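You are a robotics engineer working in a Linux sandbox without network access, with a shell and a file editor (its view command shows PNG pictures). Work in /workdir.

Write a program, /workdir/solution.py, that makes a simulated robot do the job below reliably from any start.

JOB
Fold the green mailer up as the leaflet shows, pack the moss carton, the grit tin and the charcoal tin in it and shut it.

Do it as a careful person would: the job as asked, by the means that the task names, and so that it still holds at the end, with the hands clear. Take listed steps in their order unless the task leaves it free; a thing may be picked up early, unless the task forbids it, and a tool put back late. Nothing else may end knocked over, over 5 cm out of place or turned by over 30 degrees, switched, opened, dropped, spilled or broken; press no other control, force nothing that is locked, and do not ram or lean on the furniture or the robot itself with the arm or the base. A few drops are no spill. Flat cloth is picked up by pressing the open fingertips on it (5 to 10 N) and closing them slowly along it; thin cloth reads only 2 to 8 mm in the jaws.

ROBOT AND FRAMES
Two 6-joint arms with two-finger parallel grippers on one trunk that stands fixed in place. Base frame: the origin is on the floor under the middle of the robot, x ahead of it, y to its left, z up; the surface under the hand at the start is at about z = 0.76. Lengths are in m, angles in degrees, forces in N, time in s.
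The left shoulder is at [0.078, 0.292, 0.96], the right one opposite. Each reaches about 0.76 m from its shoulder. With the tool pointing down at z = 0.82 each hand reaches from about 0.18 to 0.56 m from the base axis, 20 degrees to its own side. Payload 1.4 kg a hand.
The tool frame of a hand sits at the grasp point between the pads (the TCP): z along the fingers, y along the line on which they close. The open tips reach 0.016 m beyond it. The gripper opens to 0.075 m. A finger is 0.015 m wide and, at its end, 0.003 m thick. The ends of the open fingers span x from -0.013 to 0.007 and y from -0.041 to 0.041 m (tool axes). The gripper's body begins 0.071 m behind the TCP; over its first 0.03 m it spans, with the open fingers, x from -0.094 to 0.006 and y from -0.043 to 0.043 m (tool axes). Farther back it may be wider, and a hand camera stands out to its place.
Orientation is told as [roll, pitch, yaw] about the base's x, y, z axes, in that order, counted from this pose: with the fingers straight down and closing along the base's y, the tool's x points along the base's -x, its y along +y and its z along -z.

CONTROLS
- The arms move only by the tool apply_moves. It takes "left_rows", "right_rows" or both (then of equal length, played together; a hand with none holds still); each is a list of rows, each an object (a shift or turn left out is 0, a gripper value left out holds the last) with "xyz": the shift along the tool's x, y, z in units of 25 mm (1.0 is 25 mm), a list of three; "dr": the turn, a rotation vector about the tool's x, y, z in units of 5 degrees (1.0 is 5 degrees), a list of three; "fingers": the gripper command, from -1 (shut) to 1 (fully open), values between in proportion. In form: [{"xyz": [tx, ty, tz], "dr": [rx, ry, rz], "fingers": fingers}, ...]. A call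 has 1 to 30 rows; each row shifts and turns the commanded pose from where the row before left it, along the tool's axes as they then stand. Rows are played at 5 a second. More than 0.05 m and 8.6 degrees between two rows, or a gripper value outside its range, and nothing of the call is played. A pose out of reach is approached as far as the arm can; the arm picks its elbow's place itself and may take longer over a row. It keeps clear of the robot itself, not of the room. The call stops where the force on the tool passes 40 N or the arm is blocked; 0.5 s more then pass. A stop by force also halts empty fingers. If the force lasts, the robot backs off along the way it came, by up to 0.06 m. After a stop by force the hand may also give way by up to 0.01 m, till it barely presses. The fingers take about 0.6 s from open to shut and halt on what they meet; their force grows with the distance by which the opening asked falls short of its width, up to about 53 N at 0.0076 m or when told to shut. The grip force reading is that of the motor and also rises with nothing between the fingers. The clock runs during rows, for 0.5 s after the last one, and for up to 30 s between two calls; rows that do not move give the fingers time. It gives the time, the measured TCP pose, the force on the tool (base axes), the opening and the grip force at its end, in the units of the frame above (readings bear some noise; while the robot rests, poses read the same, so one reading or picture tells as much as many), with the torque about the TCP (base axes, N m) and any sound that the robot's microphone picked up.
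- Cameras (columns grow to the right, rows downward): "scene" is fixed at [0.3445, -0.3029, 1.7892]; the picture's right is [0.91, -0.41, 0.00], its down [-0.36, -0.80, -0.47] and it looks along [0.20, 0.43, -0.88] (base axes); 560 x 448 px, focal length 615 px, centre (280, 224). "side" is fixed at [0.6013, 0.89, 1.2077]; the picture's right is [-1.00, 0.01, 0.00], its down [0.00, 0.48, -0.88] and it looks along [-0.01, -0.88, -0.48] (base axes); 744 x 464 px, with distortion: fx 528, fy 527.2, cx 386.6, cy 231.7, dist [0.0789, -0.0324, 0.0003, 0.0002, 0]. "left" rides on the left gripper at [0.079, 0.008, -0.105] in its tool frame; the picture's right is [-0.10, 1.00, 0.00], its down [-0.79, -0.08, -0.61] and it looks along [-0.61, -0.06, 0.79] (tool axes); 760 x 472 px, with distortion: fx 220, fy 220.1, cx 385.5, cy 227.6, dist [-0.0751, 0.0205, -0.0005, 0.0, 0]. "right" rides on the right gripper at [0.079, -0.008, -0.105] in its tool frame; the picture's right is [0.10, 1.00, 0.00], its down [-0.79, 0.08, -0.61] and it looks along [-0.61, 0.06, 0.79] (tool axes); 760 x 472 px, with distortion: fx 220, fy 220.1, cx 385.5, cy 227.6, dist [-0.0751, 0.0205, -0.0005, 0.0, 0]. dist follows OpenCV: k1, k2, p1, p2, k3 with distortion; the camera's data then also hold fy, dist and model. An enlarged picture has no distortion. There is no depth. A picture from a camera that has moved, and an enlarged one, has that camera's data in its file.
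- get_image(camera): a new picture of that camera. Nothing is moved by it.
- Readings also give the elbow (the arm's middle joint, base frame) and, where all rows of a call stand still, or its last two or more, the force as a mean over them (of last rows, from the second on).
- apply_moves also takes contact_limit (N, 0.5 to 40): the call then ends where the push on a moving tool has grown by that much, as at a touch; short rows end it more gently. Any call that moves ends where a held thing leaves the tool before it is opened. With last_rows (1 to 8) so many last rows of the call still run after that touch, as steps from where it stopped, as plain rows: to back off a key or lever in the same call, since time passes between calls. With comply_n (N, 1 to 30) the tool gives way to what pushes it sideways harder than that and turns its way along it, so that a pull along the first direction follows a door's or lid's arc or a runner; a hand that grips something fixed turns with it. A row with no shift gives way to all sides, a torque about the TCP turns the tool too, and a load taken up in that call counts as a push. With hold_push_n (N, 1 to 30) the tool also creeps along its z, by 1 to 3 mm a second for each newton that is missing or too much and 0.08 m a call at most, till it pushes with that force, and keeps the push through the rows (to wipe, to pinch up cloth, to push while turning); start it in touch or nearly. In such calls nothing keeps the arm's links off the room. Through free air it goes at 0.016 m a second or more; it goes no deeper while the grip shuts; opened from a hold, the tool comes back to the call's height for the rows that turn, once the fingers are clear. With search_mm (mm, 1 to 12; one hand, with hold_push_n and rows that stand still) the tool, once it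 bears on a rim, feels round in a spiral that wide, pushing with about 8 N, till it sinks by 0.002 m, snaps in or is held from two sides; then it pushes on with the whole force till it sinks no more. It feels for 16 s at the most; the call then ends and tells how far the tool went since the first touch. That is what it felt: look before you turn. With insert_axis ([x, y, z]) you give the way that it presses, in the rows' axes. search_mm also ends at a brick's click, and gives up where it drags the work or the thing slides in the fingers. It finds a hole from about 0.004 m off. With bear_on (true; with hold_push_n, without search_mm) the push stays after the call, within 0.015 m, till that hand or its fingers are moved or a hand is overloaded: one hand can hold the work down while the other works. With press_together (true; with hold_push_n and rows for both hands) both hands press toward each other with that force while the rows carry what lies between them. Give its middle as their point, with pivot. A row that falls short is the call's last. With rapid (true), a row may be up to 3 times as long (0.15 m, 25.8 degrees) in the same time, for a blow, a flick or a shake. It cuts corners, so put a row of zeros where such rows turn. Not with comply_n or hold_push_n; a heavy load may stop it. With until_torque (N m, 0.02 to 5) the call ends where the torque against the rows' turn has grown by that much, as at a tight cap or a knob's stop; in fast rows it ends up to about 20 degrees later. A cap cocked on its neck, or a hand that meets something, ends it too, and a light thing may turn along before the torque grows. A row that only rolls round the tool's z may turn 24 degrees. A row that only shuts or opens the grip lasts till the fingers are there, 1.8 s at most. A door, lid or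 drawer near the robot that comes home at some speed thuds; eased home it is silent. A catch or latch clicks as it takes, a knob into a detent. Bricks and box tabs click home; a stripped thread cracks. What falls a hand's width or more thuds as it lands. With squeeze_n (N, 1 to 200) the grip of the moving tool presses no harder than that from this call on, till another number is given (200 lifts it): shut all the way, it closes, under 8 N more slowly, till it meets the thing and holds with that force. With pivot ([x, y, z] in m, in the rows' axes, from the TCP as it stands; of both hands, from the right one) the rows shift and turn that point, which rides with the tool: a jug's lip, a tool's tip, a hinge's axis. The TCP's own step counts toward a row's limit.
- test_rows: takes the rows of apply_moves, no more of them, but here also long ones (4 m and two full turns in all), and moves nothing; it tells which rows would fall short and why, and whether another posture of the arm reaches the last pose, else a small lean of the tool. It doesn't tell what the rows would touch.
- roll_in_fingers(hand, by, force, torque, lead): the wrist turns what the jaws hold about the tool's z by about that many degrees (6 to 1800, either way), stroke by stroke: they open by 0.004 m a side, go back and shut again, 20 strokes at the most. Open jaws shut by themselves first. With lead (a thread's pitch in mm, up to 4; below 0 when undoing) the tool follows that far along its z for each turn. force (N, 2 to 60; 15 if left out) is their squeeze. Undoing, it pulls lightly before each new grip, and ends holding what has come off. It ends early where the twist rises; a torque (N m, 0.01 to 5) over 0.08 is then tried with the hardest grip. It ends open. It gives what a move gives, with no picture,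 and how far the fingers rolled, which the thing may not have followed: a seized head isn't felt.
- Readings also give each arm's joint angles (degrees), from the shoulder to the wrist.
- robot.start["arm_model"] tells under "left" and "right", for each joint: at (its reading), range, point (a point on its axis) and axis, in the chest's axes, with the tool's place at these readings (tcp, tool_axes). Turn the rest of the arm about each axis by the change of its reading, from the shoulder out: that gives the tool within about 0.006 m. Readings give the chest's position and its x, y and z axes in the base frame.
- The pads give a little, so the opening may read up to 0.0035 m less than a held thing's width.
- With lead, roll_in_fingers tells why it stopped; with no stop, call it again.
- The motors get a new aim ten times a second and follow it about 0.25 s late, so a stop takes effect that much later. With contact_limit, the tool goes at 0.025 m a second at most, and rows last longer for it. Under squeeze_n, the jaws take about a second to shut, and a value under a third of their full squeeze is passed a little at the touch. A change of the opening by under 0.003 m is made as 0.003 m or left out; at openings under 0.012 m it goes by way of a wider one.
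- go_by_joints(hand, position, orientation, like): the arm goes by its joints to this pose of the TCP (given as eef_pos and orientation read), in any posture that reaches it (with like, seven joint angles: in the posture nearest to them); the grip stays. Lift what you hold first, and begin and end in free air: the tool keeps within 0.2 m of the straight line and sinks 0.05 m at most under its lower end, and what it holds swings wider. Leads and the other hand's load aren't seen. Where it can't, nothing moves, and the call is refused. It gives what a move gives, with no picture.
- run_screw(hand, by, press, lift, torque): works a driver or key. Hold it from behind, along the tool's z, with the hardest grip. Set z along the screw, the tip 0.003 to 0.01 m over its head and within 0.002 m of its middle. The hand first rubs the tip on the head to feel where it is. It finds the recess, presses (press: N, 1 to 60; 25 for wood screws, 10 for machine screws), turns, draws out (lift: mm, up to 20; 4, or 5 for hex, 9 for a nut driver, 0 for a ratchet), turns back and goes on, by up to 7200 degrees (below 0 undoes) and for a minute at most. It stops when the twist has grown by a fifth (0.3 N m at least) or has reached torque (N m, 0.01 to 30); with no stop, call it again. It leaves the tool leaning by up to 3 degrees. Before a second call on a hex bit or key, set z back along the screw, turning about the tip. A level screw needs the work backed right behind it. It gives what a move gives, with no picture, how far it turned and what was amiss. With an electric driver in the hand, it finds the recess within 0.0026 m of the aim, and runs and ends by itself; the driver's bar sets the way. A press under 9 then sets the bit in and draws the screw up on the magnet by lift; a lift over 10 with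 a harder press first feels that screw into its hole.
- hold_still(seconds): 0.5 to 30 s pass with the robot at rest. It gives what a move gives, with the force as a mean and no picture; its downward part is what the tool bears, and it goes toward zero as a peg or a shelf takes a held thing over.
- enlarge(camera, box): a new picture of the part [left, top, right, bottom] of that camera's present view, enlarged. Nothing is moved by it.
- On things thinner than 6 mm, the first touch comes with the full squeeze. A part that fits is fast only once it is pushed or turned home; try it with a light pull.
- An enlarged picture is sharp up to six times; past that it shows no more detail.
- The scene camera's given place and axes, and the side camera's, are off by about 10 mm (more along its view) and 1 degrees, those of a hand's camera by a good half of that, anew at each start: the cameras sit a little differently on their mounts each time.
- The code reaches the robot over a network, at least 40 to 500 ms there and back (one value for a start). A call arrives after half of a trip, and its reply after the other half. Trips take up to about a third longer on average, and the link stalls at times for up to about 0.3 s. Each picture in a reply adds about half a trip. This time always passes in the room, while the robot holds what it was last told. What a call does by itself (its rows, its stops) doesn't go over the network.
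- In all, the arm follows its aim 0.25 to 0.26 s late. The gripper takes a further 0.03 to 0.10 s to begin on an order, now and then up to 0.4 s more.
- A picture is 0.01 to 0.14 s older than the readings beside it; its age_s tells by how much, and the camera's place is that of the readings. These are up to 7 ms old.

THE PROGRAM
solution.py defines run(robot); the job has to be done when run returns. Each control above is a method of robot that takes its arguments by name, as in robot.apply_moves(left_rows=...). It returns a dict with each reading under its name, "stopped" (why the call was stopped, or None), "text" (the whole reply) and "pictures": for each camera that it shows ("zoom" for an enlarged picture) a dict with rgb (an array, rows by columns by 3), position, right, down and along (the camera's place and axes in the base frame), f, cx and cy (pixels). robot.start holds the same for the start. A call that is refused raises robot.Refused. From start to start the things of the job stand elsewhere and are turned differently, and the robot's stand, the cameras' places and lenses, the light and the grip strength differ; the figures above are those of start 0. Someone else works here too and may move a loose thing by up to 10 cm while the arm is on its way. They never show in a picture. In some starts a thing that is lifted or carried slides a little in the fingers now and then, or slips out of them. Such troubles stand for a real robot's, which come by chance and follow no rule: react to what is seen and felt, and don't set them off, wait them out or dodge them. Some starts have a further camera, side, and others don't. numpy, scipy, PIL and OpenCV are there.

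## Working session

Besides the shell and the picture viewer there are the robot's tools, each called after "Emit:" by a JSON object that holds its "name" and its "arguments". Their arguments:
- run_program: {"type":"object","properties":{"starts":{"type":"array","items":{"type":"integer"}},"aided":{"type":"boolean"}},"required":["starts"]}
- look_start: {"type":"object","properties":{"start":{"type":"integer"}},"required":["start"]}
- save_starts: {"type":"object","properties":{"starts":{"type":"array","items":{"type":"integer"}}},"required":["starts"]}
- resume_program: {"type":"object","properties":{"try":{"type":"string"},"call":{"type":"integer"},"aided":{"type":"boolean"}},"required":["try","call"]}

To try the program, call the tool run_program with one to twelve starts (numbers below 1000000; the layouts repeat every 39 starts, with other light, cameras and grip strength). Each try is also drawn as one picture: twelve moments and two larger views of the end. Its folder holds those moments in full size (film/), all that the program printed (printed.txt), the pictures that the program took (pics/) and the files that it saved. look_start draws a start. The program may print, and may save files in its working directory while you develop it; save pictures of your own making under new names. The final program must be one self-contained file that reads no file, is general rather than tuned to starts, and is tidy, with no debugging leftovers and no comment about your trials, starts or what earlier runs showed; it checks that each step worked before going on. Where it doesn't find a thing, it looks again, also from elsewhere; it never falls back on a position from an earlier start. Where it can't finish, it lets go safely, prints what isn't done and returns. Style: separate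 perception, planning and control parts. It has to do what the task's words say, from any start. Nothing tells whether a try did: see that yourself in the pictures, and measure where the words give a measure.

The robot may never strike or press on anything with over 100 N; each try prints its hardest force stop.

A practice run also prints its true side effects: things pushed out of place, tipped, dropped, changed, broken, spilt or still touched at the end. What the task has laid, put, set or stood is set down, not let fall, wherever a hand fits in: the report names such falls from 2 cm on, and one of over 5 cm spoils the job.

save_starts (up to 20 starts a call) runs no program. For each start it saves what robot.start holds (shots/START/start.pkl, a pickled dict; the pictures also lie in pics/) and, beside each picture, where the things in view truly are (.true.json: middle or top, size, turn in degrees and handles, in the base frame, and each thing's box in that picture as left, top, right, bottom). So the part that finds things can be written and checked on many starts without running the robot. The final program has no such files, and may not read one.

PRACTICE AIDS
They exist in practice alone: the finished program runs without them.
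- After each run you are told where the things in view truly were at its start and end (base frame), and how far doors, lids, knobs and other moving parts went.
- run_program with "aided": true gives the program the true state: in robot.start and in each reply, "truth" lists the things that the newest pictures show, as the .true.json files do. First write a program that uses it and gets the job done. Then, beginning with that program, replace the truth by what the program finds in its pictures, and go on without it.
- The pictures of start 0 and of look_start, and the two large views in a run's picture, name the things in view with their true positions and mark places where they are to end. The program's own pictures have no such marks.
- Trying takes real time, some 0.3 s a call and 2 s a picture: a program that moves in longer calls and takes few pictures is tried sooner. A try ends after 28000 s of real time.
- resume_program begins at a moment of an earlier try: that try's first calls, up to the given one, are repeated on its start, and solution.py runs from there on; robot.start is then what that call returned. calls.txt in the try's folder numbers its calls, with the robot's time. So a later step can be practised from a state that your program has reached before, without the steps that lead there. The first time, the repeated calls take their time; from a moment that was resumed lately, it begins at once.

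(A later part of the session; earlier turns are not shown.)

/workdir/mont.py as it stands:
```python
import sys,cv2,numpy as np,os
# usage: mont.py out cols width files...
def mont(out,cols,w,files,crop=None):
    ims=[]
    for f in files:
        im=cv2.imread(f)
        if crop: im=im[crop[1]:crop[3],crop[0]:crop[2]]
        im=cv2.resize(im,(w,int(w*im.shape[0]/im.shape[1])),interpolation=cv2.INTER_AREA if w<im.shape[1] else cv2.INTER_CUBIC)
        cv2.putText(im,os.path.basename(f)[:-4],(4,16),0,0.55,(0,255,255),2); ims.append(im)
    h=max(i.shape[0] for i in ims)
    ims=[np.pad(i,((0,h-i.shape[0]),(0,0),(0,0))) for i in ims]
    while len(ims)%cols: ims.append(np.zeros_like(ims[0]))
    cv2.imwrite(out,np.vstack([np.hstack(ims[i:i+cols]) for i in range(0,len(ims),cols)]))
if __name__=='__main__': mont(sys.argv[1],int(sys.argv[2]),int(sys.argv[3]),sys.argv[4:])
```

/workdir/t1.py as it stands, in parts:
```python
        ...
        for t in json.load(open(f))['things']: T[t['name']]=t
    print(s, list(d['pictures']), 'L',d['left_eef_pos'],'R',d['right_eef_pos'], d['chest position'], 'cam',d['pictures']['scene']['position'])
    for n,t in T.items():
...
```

View /workdir/v/blank0.png

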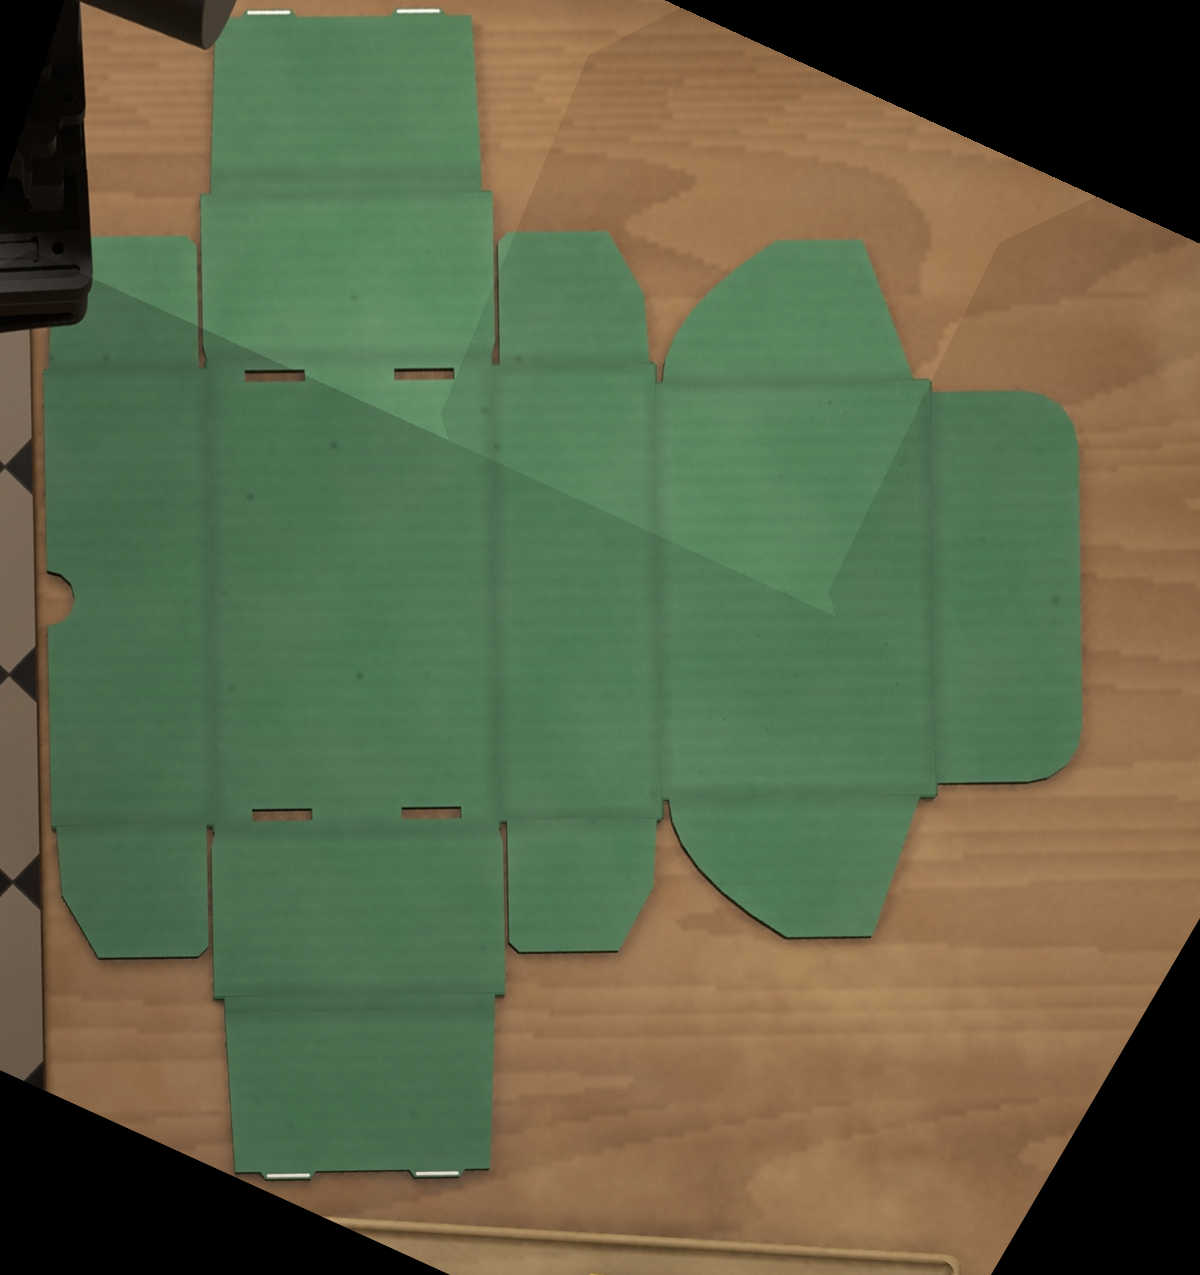

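Emit:
{"name": "run_program", "arguments": {"starts": [0]}}

```text
start 0: the program ran to its end; ended at 12 s after 12 calls; force stops 0; side effects: none; picture: runs/006_start0/film.png
truly, at the start (base frame, m): green mailer middle [0.494, 0.217, 0.721], turned -90.0 degrees; moss carton middle [0.596, -0.098, 0.736], turned 83.0 degrees; green mailer inside top [0.498, 0.217, 0.723], turned -90.0 degrees; grit tin middle [0.514, -0.091, 0.735], turned 91.0 degrees; charcoal tin middle [0.678, -0.104, 0.736], turned 90.0 degrees; plant guide card middle [0.374, -0.631, 0.829], turned -158.0 degrees; clip jar lid middle [0.324, -0.715, 0.879], turned to 220.0 degrees (shut 0.0, open 220.0); paper napkin middle [0.355, -0.658, 0.76], its own corners [[0.435, -0.569, 0.76], [0.265, -0.578, 0.76], [0.274, -0.747, 0.76], [0.444, -0.739, 0.76]], 100% lying open; long tweezers middle [0.422, -0.729, 0.884], turned -159.0 degrees; clip jar middle [0.41, -0.718, 0.843], turned 88.0 degrees; planting stick middle [0.433, -0.729, 0.879], turned -158.0 degrees; crumpled paper towel middle [0.392, -0.727, 0.849], turned -168.0 degrees; clip jar clip middle [0.479, -0.72, 0.882], turned to 150.0 degrees (shut 0.0, open 150.0); plastic beaker middle [0.229, -0.694, 0.801], turned 180.0 degrees; green mailer front wall middle [0.405, 0.217, 0.721], turned to 0.0 degrees (shut 90.0, open 0.0); marble pebble middle [0.169, -0.703, 0.768], turned 7.0 degrees
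truly, at the end (base frame, m): green mailer middle [0.494, 0.217, 0.721], turned -90.0 degrees; moss carton middle [0.596, -0.098, 0.736], turned 83.0 degrees; green mailer inside top [0.498, 0.217, 0.723], turned -90.0 degrees; grit tin middle [0.514, -0.091, 0.735], turned 91.0 degrees; charcoal tin middle [0.678, -0.104, 0.736], turned 90.0 degrees; green mailer back wall middle [0.583, 0.217, 0.721], turned to -0.0 degrees (shut 90.0, open 0.0); green mailer front wall middle [0.405, 0.217, 0.721], turned to 0.0 degrees (shut 90.0, open 0.0); plant guide card middle [0.374, -0.631, 0.829], turned -158.0 degrees; green mailer left outer wall middle [0.494, 0.343, 0.721], turned to -0.0 degrees (shut 90.0, open 0.0); green mailer right outer wall middle [0.494, 0.091, 0.721], turned to -0.0 degrees (shut 90.0, open 0.0); green mailer left back ear middle [0.582, 0.332, 0.721], turned to 0.0 degrees (shut 90.0, open 0.0); green mailer left front ear middle [0.406, 0.332, 0.721], turned to -0.0 degrees (shut 90.0, open 0.0); green mailer right back ear middle [0.581, 0.102, 0.721], turned to 0.0 degrees (shut 90.0, open 0.0); green mailer right front ear middle [0.406, 0.102, 0.721], turned to -0.0 degrees (shut 90.0, open 0.0); green mailer left wall top middle [0.494, 0.379, 0.721], turned to 0.0 degrees (shut 90.0, open 0.0); green mailer right wall top middle [0.494, 0.055, 0.721], turned to 0.0 degrees (shut 90.0, open 0.0)
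truly, parts that move: clip jar lid turns from 0 (shut) to 220 (open) degrees: 220 at the start, 220 to 220 on the way, 220 at the end; clip jar clip turns from 0 (shut) to 150 (open) degrees: 150 at the start, 150 to 150 on the way, 150 at the end; green mailer front wall turns from 90 (shut) to 0 (open) degrees: 0 at the start, 0 to 0 on the way, 0 at the end; green mailer back wall turns from 90 (shut) to 0 (open) degrees: -0 at the start, -0 to -0 on the way, -0 at the end; green mailer left outer wall turns from 90 (shut) to 0 (open) degrees: -0 at the start, -0 to -0 on the way, -0 at the end; green mailer right outer wall turns from 90 (shut) to 0 (open) degrees: -0 at the start, -0 to -0 on the way, -0 at the end; green mailer left back ear turns from 90 (shut) to 0 (open) degrees: 0 at the start, 0 to 0 on the way, 0 at the end; green mailer right back ear turns from 90 (shut) to 0 (open) degrees: 0 at the start, 0 to 0 on the way, 0 at the end
3.2 [0.5, 0.218, 0.852] [34.8, -35.5, -30.9] [-1.3, -0.8, 0.5] 0.0 None [21.7, 25.3, 0.0, 115.8, -1.2, 119.1, -8.5]
5.5 [0.5002, 0.2181, 0.8516] [35.0, -35.8, -31.1] [1.1, 0.5, 0.1] 0.0744 None [21.7, 25.3, 0.0, 116.2, -1.9, 119.2, -8.7]
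9.6 [0.5003, 0.2195, 0.8513] [41.2, 27.7, -98.2] [0.4, -0.2, 0.3] 0.0744 None [26.8, 28.7, 0.0, 124.4, -10.7, 122.7, -93.4]
11.8 [0.4991, 0.2202, 0.8492] [40.9, 27.7, -98.7] [-0.6, -0.1, -0.8] 0.0 None [26.7, 28.7, 0.0, 124.8, -11.0, 122.5, -93.7]
```

```bash
cd /workdir; cat > t4.py <<'E'
import cv2,json,numpy as np,glob
from scipy.spatial.transform import Rotation as Rot
R0=np.diag([-1.,1,-1])
d='runs/006_start0/pics/'
fs=sorted(glob.glob(d+'*_zoom.png'))
poses=[([0.5, 0.218, 0.852],[34.8, -35.5, -30.9]),([0.5002, 0.2181, 0.8516],[35.0, -35.8, -31.1]),([0.5003, 0.2195, 0.8513],[41.2, 27.7, -98.2]),([0.4991, 0.2202, 0.8492],[40.9, 27.7, -98.7])]
outs=[]
for k,(f,(p,o)) in enumerate(zip(fs,poses)):
    c=json.load(open(f[:-3]+'json')); im=cv2.imread(f)
    R=Rot.from_euler('xyz',o,degrees=True).as_matrix()@R0
    res=0.00035
    a=np.arange(-0.13,0.12,res); b=np.arange(-0.19,0.04,res); A,B=np.meshgrid(a,b)
    P=np.array(p)+A[...,None]*R[:,0 if k<2 else 1]+B[...,None]*R[:,2]
    D=P-c['position']; z=D@c['along']
    x=(c['cx']+c['f']*(D@c['right'])/z).astype('f4'); y=(c['cy']+c['f']*(D@c['down'])/z).astype('f4')
    w=cv2.remap(im,x,y,cv2.INTER_CUBIC); w=(255*(w/255.)**0.55).astype('u1')
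    for g in np.arange(-0.18,0.12,0.02):
        X=int((g+0.13)/res);Y=int((g+0.19)/res)
        for g2 in np.arange(-0.18,0.04,0.02): cv2.circle(w,(X,int((g2+0.19)/res)),2,(0,0,255),-1)
        cv2.putText(w,'%d'%round(g*1000),(X-10,12),0,0.4,(255,255,0),1);cv2.putText(w,'%d'%round(g*1000),(0,Y+4),0,0.4,(255,255,0),1)
    outs.append(w)
cv2.imwrite('v/a.png',np.vstack([np.hstack(outs[:2]),np.hstack(outs[2:])]))
E
python3 t4.py
```

```text
(no output)
```

View /workdir/v/a.png

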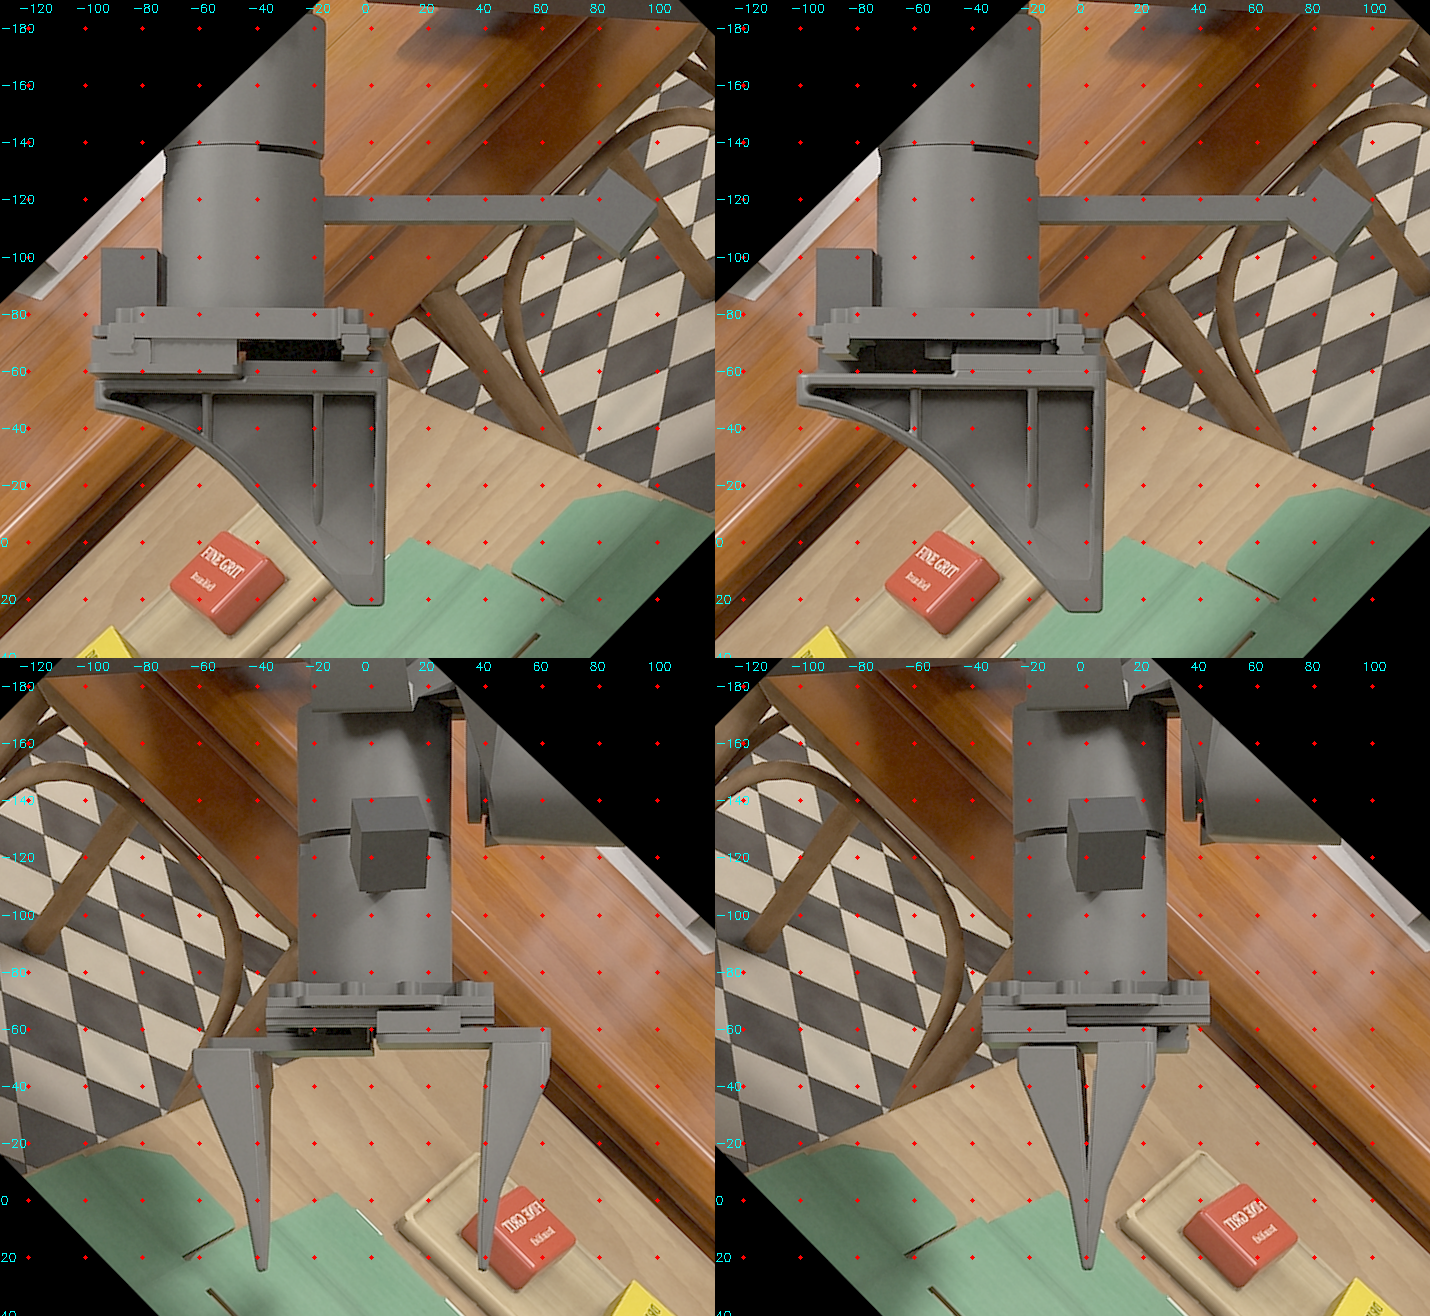

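```bash
cd /workdir
cat > lib.py <<'E'
import numpy as np
from scipy.spatial.transform import Rotation as Rot
R0=np.diag([-1.,1,-1])
def unit(v):
    v=np.asarray(v,float); return v/np.linalg.norm(v)
def frame(R=np.eye(3),p=(0,0,0)):
    T=np.eye(4);T[:3,:3]=R;T[:3,3]=p;return T
def rot(axis,deg):
    if isinstance(axis,str): axis=np.eye(3)['xyz'.index(axis)]
    return Rot.from_rotvec(unit(axis)*np.radians(deg)).as_matrix()
def inv(T): return frame(T[:3,:3].T,-T[:3,:3].T@T[:3,3])
def xf(T,p): return np.asarray(p)@T[:3,:3].T+T[:3,3]
def read(r,h): return frame(Rot.from_euler('xyz',r[h+'_orientation'],degrees=True).as_matrix()@R0,r[h+'_eef_pos'])
def rv(R): return Rot.from_matrix(R).as_rotvec()
TIP=np.array([0,0,0.016])
def tool(p,z,x,pt=TIP):
    z=unit(z); x=np.asarray(x,float); x=unit(x-z*(x@z)); R=np.stack([x,np.cross(z,x),z],1)
    return frame(R,np.asarray(p)-R@pt)
def interp(A,B,step=0.03,ang=8,n=None):
    w=rv(A[:3,:3].T@B[:3,:3]); d=B[:3,3]-A[:3,3]
    n=n or int(max(1,np.ceil(np.linalg.norm(d)/step),np.ceil(np.degrees(np.linalg.norm(w))/ang)))
    return [frame(A[:3,:3]@Rot.from_rotvec(w*i/n).as_matrix(),A[:3,3]+d*i/n) for i in range(1,n+1)]
class Dev:
    def __init__(s,robot,cmd=None):
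        s.robot=robot; s.r=robot.start; s.cmd={h:read(s.r,h) for h in('left','right')}
        s.cams=dict(robot.start.get('pictures',{})); s.truth={}
        s.note(s.r)
    def note(s,r):
        for t in r.get('truth',[]): s.truth[t['name'].replace('green mailer ','')]=t
    def box(s):
        t=s.truth['green mailer']; return frame(rot('z',t['yaw']+90),[*t['centre'][:2],0.72])
    def play(s,left=None,right=None,fl=None,fr=None,rest=0,tag='',**o):
        P={'left':left,'right':right};F={'left':fl,'right':fr}; rows={}
        for h in P:
            if P[h] is None and F[h] is None: continue
            rows[h]=[];C=s.cmd[h]
            for W in P[h] or [C]:
                for T in interp(C,W,o.get('step',0.03)):
                    D=inv(C)@T; row=dict(xyz=list(D[:3,3]/0.025),dr=list(np.degrees(rv(D[:3,:3]))/5)); C=T
                    if F[h] is not None: row['fingers']=F[h]
                    rows[h].append(row)
            s.cmd[h]=C
        o.pop('step',None)
        n=max(map(len,rows.values()))+rest
        for h in rows: rows[h]+=[{}]*(n-len(rows[h]))
        for i in range(0,n,30):
            s.r=s.robot.apply_moves(**{h+'_rows':rows[h][i:i+30] for h in rows},**o)
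            if s.r['stopped']:
                print('STOP',s.r['stopped'])
                for h in rows: s.cmd[h]=read(s.r,h)
                break
        s.show(tag,rows)
        for l in s.r['text'].split('\n'):
            if not l.startswith(('left_','right_','time_s','chest','left joints','right joints')): print('   TXT',l[:300])
        return s.r
    def show(s,tag,hs=('left','right')):
        B=inv(s.box()) if 'green mailer' in s.truth else np.eye(4)
        for h in hs:
            M=read(s.r,h); C=s.cmd[h]
            print('%-8s %5.1f %s tip'%(tag,s.r['time_s'],h[0]),np.round(xf(B@M,TIP)*1000,1),'err',np.round(B[:3,:3]@(xf(M,TIP)-xf(C,TIP))*1000,1),'%.1f deg'%np.degrees(np.linalg.norm(rv(M[:3,:3].T@C[:3,:3]))),'F',np.round(B[:3,:3]@s.r.get(h+'_mean force',s.r[h+'_wrist_force']),1),'op',s.r[h+'_opening'])
    def zoom(s,cam,P,w):
        if cam not in s.cams or cam in('left','right'): s.cams[cam]=s.robot.get_image(camera=cam)['pictures'][cam]
        c=s.cams[cam]
        d=np.array(P)-c['position']; u=c['cx']+c['f']*(d@c['right'])/(d@c['along']); v=c['cy']+c['f']*(d@c['down'])/(d@c['along'])
        H,W=c['rgb'].shape[:2]; h=w*H/W
        u=np.clip(u,w/2,W-w/2); v=np.clip(v,h/2,H-h/2)
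        r=s.robot.enlarge(camera=cam,box=[int(u-w/2),int(v-h/2),int(u+w/2),int(v+h/2)]); s.note(r); s.last=r
        return r
    def angles(s):
        m=s.truth['green mailer']
        print('   ANG',m['centre'],m['yaw'],m['tilt'],{t['name'][13:]:t['now'] for t in s.last.get('truth',[]) if 'now' in t and 'mailer' in t['name']})
E
cat > solution.py <<'E'
from lib import *
def run(robot):
    d=Dev(robot); B=d.box()
    T=lambda p,z,x: B@tool(np.array(p)/1000,z,x)
    # right holds the floor
    zr=[0.1,0.5,-1]; xr=[-0.5,-1,0]
    zl=[0.25,0,-1]
    d.play(right=[T([20,-40,60],zr,xr)],left=[T([-140,60,120],zl,[0,1,0]),T([-132,50,30],zl,[0,1,0])],fl=-1,fr=-1,rest=2)
    for z in (15,10,5,0,-5,-10,-15):
        d.play(right=[T([20,-40,z],zr,xr)],rest=2,tag='R%d'%z)
    for z in (10,6,3,0,-3,-6):
        d.play(left=[T([-132,50,z],zl,[0,1,0])],rest=2,tag='L%d'%z)
    d.show('both')
    d.zoom('side',xf(B,[-0.09,0.05,0.02]),260); d.angles()
    for x in (-126,-122,-118,-114):
        d.play(left=[T([x,50,-3],zl,[0,1,0])],rest=2,tag='x%d'%x)
    d.zoom('side',xf(B,[-0.09,0.05,0.02]),260); d.angles()
    for a in (10,20,30,45,60):
        d.play(left=[T([-56.5-57*np.cos(np.radians(a)),50,57*np.sin(np.radians(a))-2],zl,[0,1,0])],rest=2,tag='a%d'%a)
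        d.zoom('side',xf(B,[-0.09,0.05,0.02]),260); d.angles()
    d.play(left=[T([-150,50,50],zl,[0,1,0])],rest=2,tag='off')
    d.zoom('side',xf(B,[-0.09,0.05,0.02]),260); d.angles()
    robot.get_image(camera='left');robot.get_image(camera='right')
E
```

```text
(no output)
```

Emit:
{"name": "run_program", "arguments": {"starts": [22], "aided": true}}

```text
start 22: the program crashed; ended at 0 s after 0 calls; force stops 0; side effects: none; picture: runs/007_start22/film.png
truly, at the start (base frame, m): green mailer middle [0.377, 0.072, 0.721], turned -94.0 degrees; moss carton middle [0.384, -0.323, 0.736], turned 15.0 degrees; green mailer inside top [0.381, 0.072, 0.723], turned -94.0 degrees; grit tin middle [0.359, -0.245, 0.735], turned 23.0 degrees; charcoal tin middle [0.409, -0.401, 0.736], turned 22.0 degrees; green mailer right front ear middle [0.281, -0.036, 0.721], turned to -0.0 degrees (shut 90.0, open 0.0); green mailer front wall middle [0.288, 0.079, 0.721], turned to 0.0 degrees (shut 90.0, open 0.0); goods tray middle [0.384, -0.323, 0.725], turned 18.0 degrees; green mailer right outer wall middle [0.368, -0.054, 0.721], turned to -0.0 degrees (shut 90.0, open 0.0); green mailer right wall top middle [0.365, -0.089, 0.721], turned to 0.0 degrees (shut 90.0, open 0.0); green mailer right inner wall middle [0.362, -0.124, 0.721], turned to 0.0 degrees (shut 90.0, open 0.0); green mailer right back ear middle [0.456, -0.049, 0.721], turned to 0.0 degrees (shut 90.0, open 0.0); green mailer left front ear middle [0.298, 0.193, 0.721], turned to -0.0 degrees (shut 90.0, open 0.0); green mailer back wall middle [0.466, 0.065, 0.721], turned to -0.0 degrees (shut 90.0, open 0.0); green mailer left outer wall middle [0.386, 0.198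, 0.721], turned to -0.0 degrees (shut 90.0, open 0.0); green mailer left wall top middle [0.389, 0.234, 0.721], turned to 0.0 degrees (shut 90.0, open 0.0)
truly, at the end (base frame, m): green mailer middle [0.377, 0.072, 0.721], turned -94.0 degrees; moss carton middle [0.384, -0.323, 0.736], turned 15.0 degrees; green mailer inside top [0.381, 0.072, 0.723], turned -94.0 degrees; grit tin middle [0.359, -0.245, 0.735], turned 23.0 degrees; charcoal tin middle [0.409, -0.401, 0.736], turned 22.0 degrees; green mailer right front ear middle [0.281, -0.036, 0.721], turned to -0.0 degrees (shut 90.0, open 0.0); green mailer front wall middle [0.288, 0.079, 0.721], turned to 0.0 degrees (shut 90.0, open 0.0); goods tray middle [0.384, -0.323, 0.725], turned 18.0 degrees; green mailer right outer wall middle [0.368, -0.054, 0.721], turned to -0.0 degrees (shut 90.0, open 0.0); green mailer right wall top middle [0.365, -0.089, 0.721], turned to 0.0 degrees (shut 90.0, open 0.0); green mailer right inner wall middle [0.362, -0.124, 0.721], turned to 0.0 degrees (shut 90.0, open 0.0); green mailer right back ear middle [0.456, -0.049, 0.721], turned to 0.0 degrees (shut 90.0, open 0.0); green mailer left front ear middle [0.298, 0.193, 0.721], turned to -0.0 degrees (shut 90.0, open 0.0); green mailer back wall middle [0.466, 0.065, 0.721], turned to -0.0 degrees (shut 90.0, open 0.0); green mailer left outer wall middle [0.386, 0.198, 0.721], turned to -0.0 degrees (shut 90.0, open 0.0); green mailer left wall top middle [0.389, 0.234, 0.721], turned to 0.0 degrees (shut 90.0, open 0.0)
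truly, parts that move: green mailer right front ear turns from 90 (shut) to 0 (open) degrees: -0 at the start, -0 to -0 on the way, -0 at the end; green mailer front wall turns from 90 (shut) to 0 (open) degrees: 0 at the start, 0 to 0 on the way, 0 at the end; green mailer right outer wall turns from 90 (shut) to 0 (open) degrees: -0 at the start, -0 to -0 on the way, -0 at the end; green mailer right wall top turns from 90 (shut) to 0 (open) degrees: 0 at the start, 0 to 0 on the way, 0 at the end; green mailer right inner wall turns from 90 (shut) to 0 (open) degrees: 0 at the start, 0 to 0 on the way, 0 at the end; green mailer right back ear turns from 90 (shut) to 0 (open) degrees: 0 at the start, 0 to 0 on the way, 0 at the end; green mailer left front ear turns from 90 (shut) to 0 (open) degrees: -0 at the start, -0 to -0 on the way, -0 at the end; green mailer back wall turns from 90 (shut) to 0 (open) degrees: -0 at the start, -0 to -0 on the way, -0 at the end
Traceback (most recent call last):
  File "solution.py", line 1, in <module>
    from lib import *
ModuleNotFoundError: No module named 'lib'
```

```bash
cd /workdir; tail -n +2 solution.py > exp.py; cat > mk <<'E'
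#!/bin/bash
cat lib.py ${1:-exp.py} > solution.py; python3 -m py_compile solution.py
E
chmod +x mk; ./mk; cat > pr <<'E'
#!/bin/bash
d=$(ls -d runs/* | tail -1); echo $d; cat $d/printed.txt
E
chmod +x pr
```

```text
(no output)
```

Emit:
{"name": "run_program", "arguments": {"starts": [22], "aided": true}}

```text
start 22: the program ran to its end; ended at 33 s after 34 calls; force stops 0; side effects: refill is still touched; picture: runs/008_start22/film.png
truly, at the start (base frame, m): green mailer middle [0.377, 0.072, 0.721], turned -94.0 degrees; moss carton middle [0.384, -0.323, 0.736], turned 15.0 degrees; green mailer inside top [0.381, 0.072, 0.723], turned -94.0 degrees; grit tin middle [0.359, -0.245, 0.735], turned 23.0 degrees; charcoal tin middle [0.409, -0.401, 0.736], turned 22.0 degrees; green mailer right front ear middle [0.281, -0.036, 0.721], turned to -0.0 degrees (shut 90.0, open 0.0); green mailer front wall middle [0.288, 0.079, 0.721], turned to 0.0 degrees (shut 90.0, open 0.0); goods tray middle [0.384, -0.323, 0.725], turned 18.0 degrees; green mailer right outer wall middle [0.368, -0.054, 0.721], turned to -0.0 degrees (shut 90.0, open 0.0); green mailer right wall top middle [0.365, -0.089, 0.721], turned to 0.0 degrees (shut 90.0, open 0.0); green mailer right inner wall middle [0.362, -0.124, 0.721], turned to 0.0 degrees (shut 90.0, open 0.0); green mailer right back ear middle [0.456, -0.049, 0.721], turned to 0.0 degrees (shut 90.0, open 0.0); green mailer left front ear middle [0.298, 0.193, 0.721], turned to -0.0 degrees (shut 90.0, open 0.0); green mailer back wall middle [0.466, 0.065, 0.721], turned to -0.0 degrees (shut 90.0, open 0.0); green mailer left outer wall middle [0.386, 0.198, 0.721], turned to -0.0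 degrees (shut 90.0, open 0.0); green mailer left wall top middle [0.389, 0.234, 0.721], turned to 0.0 degrees (shut 90.0, open 0.0)
truly, at the end (base frame, m): green mailer middle [0.378, 0.074, 0.721], turned -94.0 degrees; moss carton middle [0.384, -0.323, 0.736], turned 15.0 degrees; green mailer inside top [0.382, 0.074, 0.723], turned -94.0 degrees; grit tin middle [0.359, -0.245, 0.735], turned 23.0 degrees; charcoal tin middle [0.409, -0.401, 0.736], turned 22.0 degrees; green mailer back wall middle [0.467, 0.067, 0.721], turned to 0.0 degrees (shut 90.0, open 0.0); green mailer right outer wall middle [0.369, -0.052, 0.721], turned to 0.0 degrees (shut 90.0, open 0.0); green mailer right back ear middle [0.457, -0.047, 0.722], turned to 0.0 degrees (shut 90.0, open 0.0); green mailer front wall middle [0.29, 0.081, 0.722], turned to 0.0 degrees (shut 90.0, open 0.0); green mailer right wall top middle [0.366, -0.087, 0.722], turned to -0.0 degrees (shut 90.0, open 0.0); green mailer right front ear middle [0.282, -0.034, 0.722], turned to 0.0 degrees (shut 90.0, open 0.0); green mailer right inner wall middle [0.364, -0.123, 0.722], turned to -0.0 degrees (shut 90.0, open 0.0); green mailer left front ear middle [0.3, 0.195, 0.722], turned to -0.0 degrees (shut 90.0, open 0.0); green mailer lid middle [0.554, 0.061, 0.722], turned to -0.0 degrees (shut 90.0, open 0.0); green mailer left outer wall middle [0.388, 0.2, 0.721], turned to 0.0 degrees (shut 90.0, open 0.0); green mailer right lid wing middle [0.547, -0.045, 0.722], turned to 0.0 degrees (shut 90.0, open 0.0)
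truly, parts that move: green mailer right front ear turns from 90 (shut) to 0 (open) degrees: -0 at the start, -0 to -0 on the way, 0 at the end; green mailer front wall turns from 90 (shut) to 0 (open) degrees: 0 at the start, 0 to 0 on the way, 0 at the end; green mailer right outer wall turns from 90 (shut) to 0 (open) degrees: -0 at the start, -0 to -0 on the way, 0 at the end; green mailer right wall top turns from 90 (shut) to 0 (open) degrees: 0 at the start, 0 to 0 on the way, -0 at the end; green mailer right inner wall turns from 90 (shut) to 0 (open) degrees: 0 at the start, 0 to 0 on the way, -0 at the end; green mailer right back ear turns from 90 (shut) to 0 (open) degrees: 0 at the start, 0 to 0 on the way, 0 at the end; green mailer left front ear turns from 90 (shut) to 0 (open) degrees: -0 at the start, -0 to -0 on the way, -0 at the end; green mailer back wall turns from 90 (shut) to 0 (open) degrees: -0 at the start, -0 to -0 on the way, 0 at the end
.0, 'right outer wall': 0.0, 'front wall': 0.0, 'right back ear': 0.0, 'left front ear': 0.0, 'right wall top': -0.0, 'right front ear': 0.0, 'right inner wall': -0.0, 'left outer wall': 0.0, 'lid': -0.0, 'right lid wing': 0.0}
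a10       25.7 l tip [-119.4   56.1   66.1] err [-5.9  8.1 58.2] 0.5 deg F [-0.4 -0.3 -1.8] op 0.0
   ANG [0.378, 0.074, 0.721] -94.0 0 {'back wall': 0.0, 'right outer wall': 0.0, 'front wall': 0.0, 'right back ear': 0.0, 'left front ear': 0.0, 'right wall top': -0.0, 'right front ear': 0.0, 'right inner wall': -0.0, 'lid': -0.0, 'left outer wall': 0.0, 'right lid wing': 0.0}
a20       27.1 l tip [-116.7   56.1   76.5] err [-5.8  8.2 59. ] 0.4 deg F [-0.7 -0.3 -1.2] op 0.0
   ANG [0.378, 0.074, 0.721] -94.0 0 {'back wall': 0.0, 'right outer wall': 0.0, 'right back ear': 0.0, 'front wall': 0.0, 'left front ear': 0.0, 'right wall top': -0.0, 'right front ear': 0.0, 'right inner wall': -0.0, 'lid': -0.0, 'left outer wall': 0.0, 'right lid wing': 0.0}
a30       28.5 l tip [-112.2   55.9   85.1] err [-5.5  8.  58.6] 0.4 deg F [-0.7 -0.5 -1.7] op 0.0
   ANG [0.378, 0.074, 0.721] -94.0 0 {'back wall': 0.0, 'right outer wall': 0.0, 'right back ear': 0.0, 'front wall': 0.0, 'right wall top': -0.0, 'left front ear': 0.0, 'right front ear': 0.0, 'right inner wall': -0.0, 'lid': -0.0, 'left outer wall': 0.0, 'right lid wing': 0.0}
a45       29.8 l tip [-103.3   55.8   97.4] err [-5.6  7.8 59.1] 0.4 deg F [-1.  -0.  -0.8] op 0.0
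   ANG [0.378, 0.074, 0.721] -94.0 0 {'back wall': 0.0, 'right outer wall': 0.0, 'right back ear': 0.0, 'front wall': 0.0, 'right wall top': -0.0, 'right front ear': 0.0, 'left front ear': 0.0, 'right inner wall': -0.0, 'lid': -0.0, 'left outer wall': 0.0, 'right lid wing': 0.0}
a60       31.2 l tip [-91.6  54.5 107.1] err [-5.8  6.6 59.7] 0.3 deg F [-1.3  0.6 -0.4] op 0.0
   ANG [0.378, 0.074, 0.721] -94.0 0 {'back wall': 0.0, 'right outer wall': 0.0, 'right back ear': 0.0, 'front wall': 0.0, 'right wall top': -0.0, 'right front ear': 0.0, 'left front ear': 0.0, 'right inner wall': -0.0, 'lid': -0.0, 'left outer wall': 0.0, 'right lid wing': 0.0}
off       33.0 l tip [-154.9   53.7  110.7] err [-4.1  5.8 60.7] 0.3 deg F [ 1.4 -1.6 -0.3] op 0.0
   ANG [0.378, 0.074, 0.721] -94.0 0 {'back wall': 0.0, 'right outer wall': 0.0, 'right back ear': 0.0, 'front wall': 0.0, 'right wall top': -0.0, 'right front ear': 0.0, 'right inner wall': -0.0, 'left front ear': -0.0, 'lid': -0.0, 'left outer wall': 0.0, 'right lid wing': 0.0}
```

```bash
cd /workdir; ./pr | cut -c1-170; d=$(ls -d runs/* | tail -1); python3 mont.py v/a.png 4 480 $d/pics/*zoom.png
```

```text
runs/008_start22
           3.4 l tip [-136.9   55.2   91.8] err [-4.9  5.2 61.8] 0.5 deg F [ 0.9 -0.1  0.4] op 0.0
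           3.4 r tip [ 20.7 -42.4  60. ] err [ 0.7 -2.4  0. ] 0.6 deg F [-1.6 -1.8  0.7] op 0.0
   TXT left hand out of reach, approached as far as the arm can: row 14 (row 14: the arm would meet the robot's body; short by 0.016 m and 0.0 degrees)
R15        4.8 r tip [ 22.8 -40.   17.8] err [2.8 0.  2.8] 0.5 deg F [-0.7 -1.   1.1] op 0.0
R10        6.0 r tip [ 22.2 -40.2  12.6] err [ 2.2 -0.2  2.6] 0.5 deg F [0.7 0.2 0.5] op 0.0
R5         7.2 r tip [ 22.7 -39.2   7.9] err [2.7 0.8 2.9] 0.6 deg F [ 0.1 -0.4  1.3] op 0.0
R0         8.4 r tip [ 22.5 -39.8   2.7] err [2.5 0.2 2.7] 0.5 deg F [-0.6 -1.1  2. ] op 0.0
R-5        9.7 r tip [ 22.5 -39.4   2.5] err [2.5 0.6 7.5] 0.4 deg F [-0.3 -1.   3.1] op 0.0
R-10      10.9 r tip [ 22.9 -39.    2.1] err [ 2.9  1.  12.1] 0.5 deg F [-1.8 -2.6  6.2] op 0.0
R-15      12.1 r tip [ 23.9 -37.2   2.2] err [ 3.9  2.8 17.2] 0.7 deg F [-2.4 -2.5  6.9] op 0.0
L10       13.3 l tip [-138.5   56.7   71.9] err [-6.5  6.7 61.9] 0.5 deg F [ 0.1 -0.1  0.7] op 0.0
L6        14.5 l tip [-137.5   56.2   67.2] err [-5.5  6.2 61.2] 0.5 deg F [ 0.2 -0.1  1.1] op 0.0
L3        15.7 l tip [-137.8   56.4   64.3] err [-5.8  6.4 61.3] 0.4 deg F [0.  0.  1.3] op 0.0
L0        16.9 l tip [-137.1   55.4   60.8] err [-5.1  5.4 60.8] 0.4 deg F [-0.  -0.1  1.3] op 0.0
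L-3       18.1 l tip [-136.9   55.3   58.5] err [-4.9  5.3 61.5] 0.4 deg F [-0.  -0.   1.5] op 0.0
L-6       19.4 l tip [-137.8   56.3   55.3] err [-5.8  6.3 61.3] 0.4 deg F [0.3 0.1 1.1] op 0.0
both      19.4 l tip [-137.8   56.3   55.3] err [-5.8  6.3 61.3] 0.4 deg F [0.3 0.1 1.1] op 0.0
both      19.4 r tip [ 24. -37.   2.] err [ 4.  3. 17.] 0.7 deg F [-1.8 -2.6  8. ] op 0.0
   ANG [0.378, 0.074, 0.721] -94.0 0 {'back wall': 0.0, 'right outer wall': 0.0, 'front wall': 0.0, 'right back ear': 0.0, 'left front ear': 0.0, 'right wall top': -0.0, 
x-126     20.7 l tip [-133.2   54.4   57.3] err [-6.3  6.4 60.3] 0.2 deg F [-1.8  1.  -0.1] op 0.0
x-122     21.9 l tip [-129.3   55.    57.8] err [-6.4  7.  60.8] 0.3 deg F [-1.3  0.9  0.2] op 0.0
x-118     23.1 l tip [-124.2   55.5   57.3] err [-5.3  7.6 60.3] 0.3 deg F [-1.5  1.2  0.2] op 0.0
x-114     24.4 l tip [-120.4   54.8   57.9] err [-5.5  6.8 60.9] 0.3 deg F [-1.4  0.6  0.8] op 0.0
   ANG [0.378, 0.074, 0.721] -94.0 0 {'back wall': 0.0, 'right outer wall': 0.0, 'front wall': 0.0, 'right back ear': 0.0, 'left front ear': 0.0, 'right wall top': -0.0, 
a10       25.7 l tip [-119.4   56.1   66.1] err [-5.9  8.1 58.2] 0.5 deg F [-0.4 -0.3 -1.8] op 0.0
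   ANG [0.378, 0.074, 0.721] -94.0 0 {'back wall': 0.0, 'right outer wall': 0.0, 'front wall': 0.0, 'right back ear': 0.0, 'left front ear': 0.0, 'right wall top': -0.0, 
a20       27.1 l tip [-116.7   56.1   76.5] err [-5.8  8.2 59. ] 0.4 deg F [-0.7 -0.3 -1.2] op 0.0
   ANG [0.378, 0.074, 0.721] -94.0 0 {'back wall': 0.0, 'right outer wall': 0.0, 'right back ear': 0.0, 'front wall': 0.0, 'left front ear': 0.0, 'right wall top': -0.0, 
a30       28.5 l tip [-112.2   55.9   85.1] err [-5.5  8.  58.6] 0.4 deg F [-0.7 -0.5 -1.7] op 0.0
   ANG [0.378, 0.074, 0.721] -94.0 0 {'back wall': 0.0, 'right outer wall': 0.0, 'right back ear': 0.0, 'front wall': 0.0, 'right wall top': -0.0, 'left front ear': 0.0, 
a45       29.8 l tip [-103.3   55.8   97.4] err [-5.6  7.8 59.1] 0.4 deg F [-1.  -0.  -0.8] op 0.0
   ANG [0.378, 0.074, 0.721] -94.0 0 {'back wall': 0.0, 'right outer wall': 0.0, 'right back ear': 0.0, 'front wall': 0.0, 'right wall top': -0.0, 'right front ear': 0.0,
a60       31.2 l tip [-91.6  54.5 107.1] err [-5.8  6.6 59.7] 0.3 deg F [-1.3  0.6 -0.4] op 0.0
   ANG [0.378, 0.074, 0.721] -94.0 0 {'back wall': 0.0, 'right outer wall': 0.0, 'right back ear': 0.0, 'front wall': 0.0, 'right wall top': -0.0, 'right front ear': 0.0,
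off       33.0 l tip [-154.9   53.7  110.7] err [-4.1  5.8 60.7] 0.3 deg F [ 1.4 -1.6 -0.3] op 0.0
   ANG [0.378, 0.074, 0.721] -94.0 0 {'back wall': 0.0, 'right outer wall': 0.0, 'right back ear': 0.0, 'front wall': 0.0, 'right wall top': -0.0, 'right front ear': 0.0,
```

View /workdir/v/a.png

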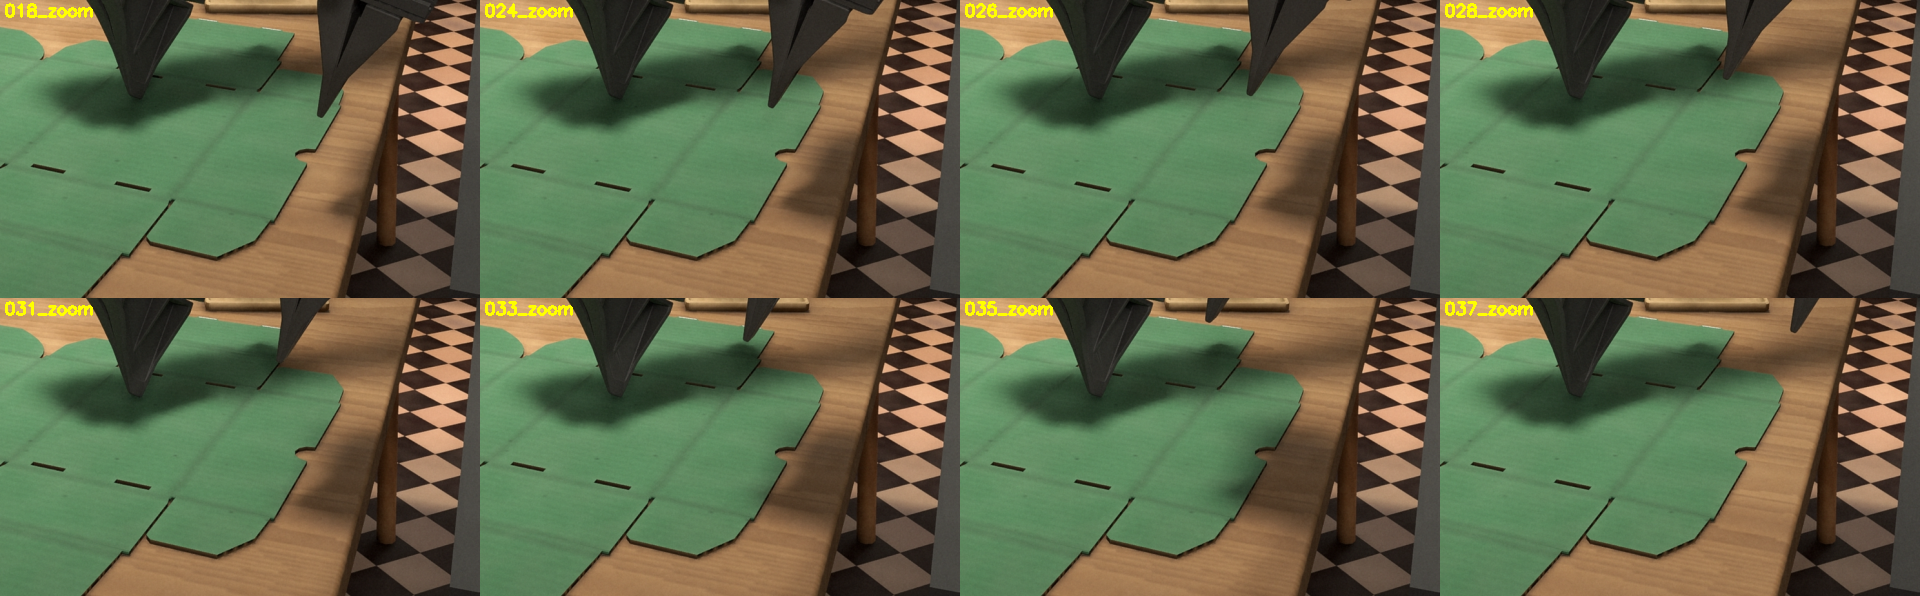

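```bash
cd /workdir; d=$(ls -d runs/* | tail -1); python3 mont.py v/a.png 2 800 $d/film/06* shots/22/pics/000_side.png shots/20/pics/000_side.png shots/18/pics/000_scene.png; cat shots/18/pics/000_scene.json
```

```text
{"position": [0.5513, -0.0803, 1.7254], "right": [0.0708, 0.9975, 0.0], "down": [0.9859, -0.07, -0.1522], "along": [-0.1518, 0.0108, -0.9884], "f": 388.4, "cx": 280.0, "cy": 224.0, "age_s": 0.018}
```

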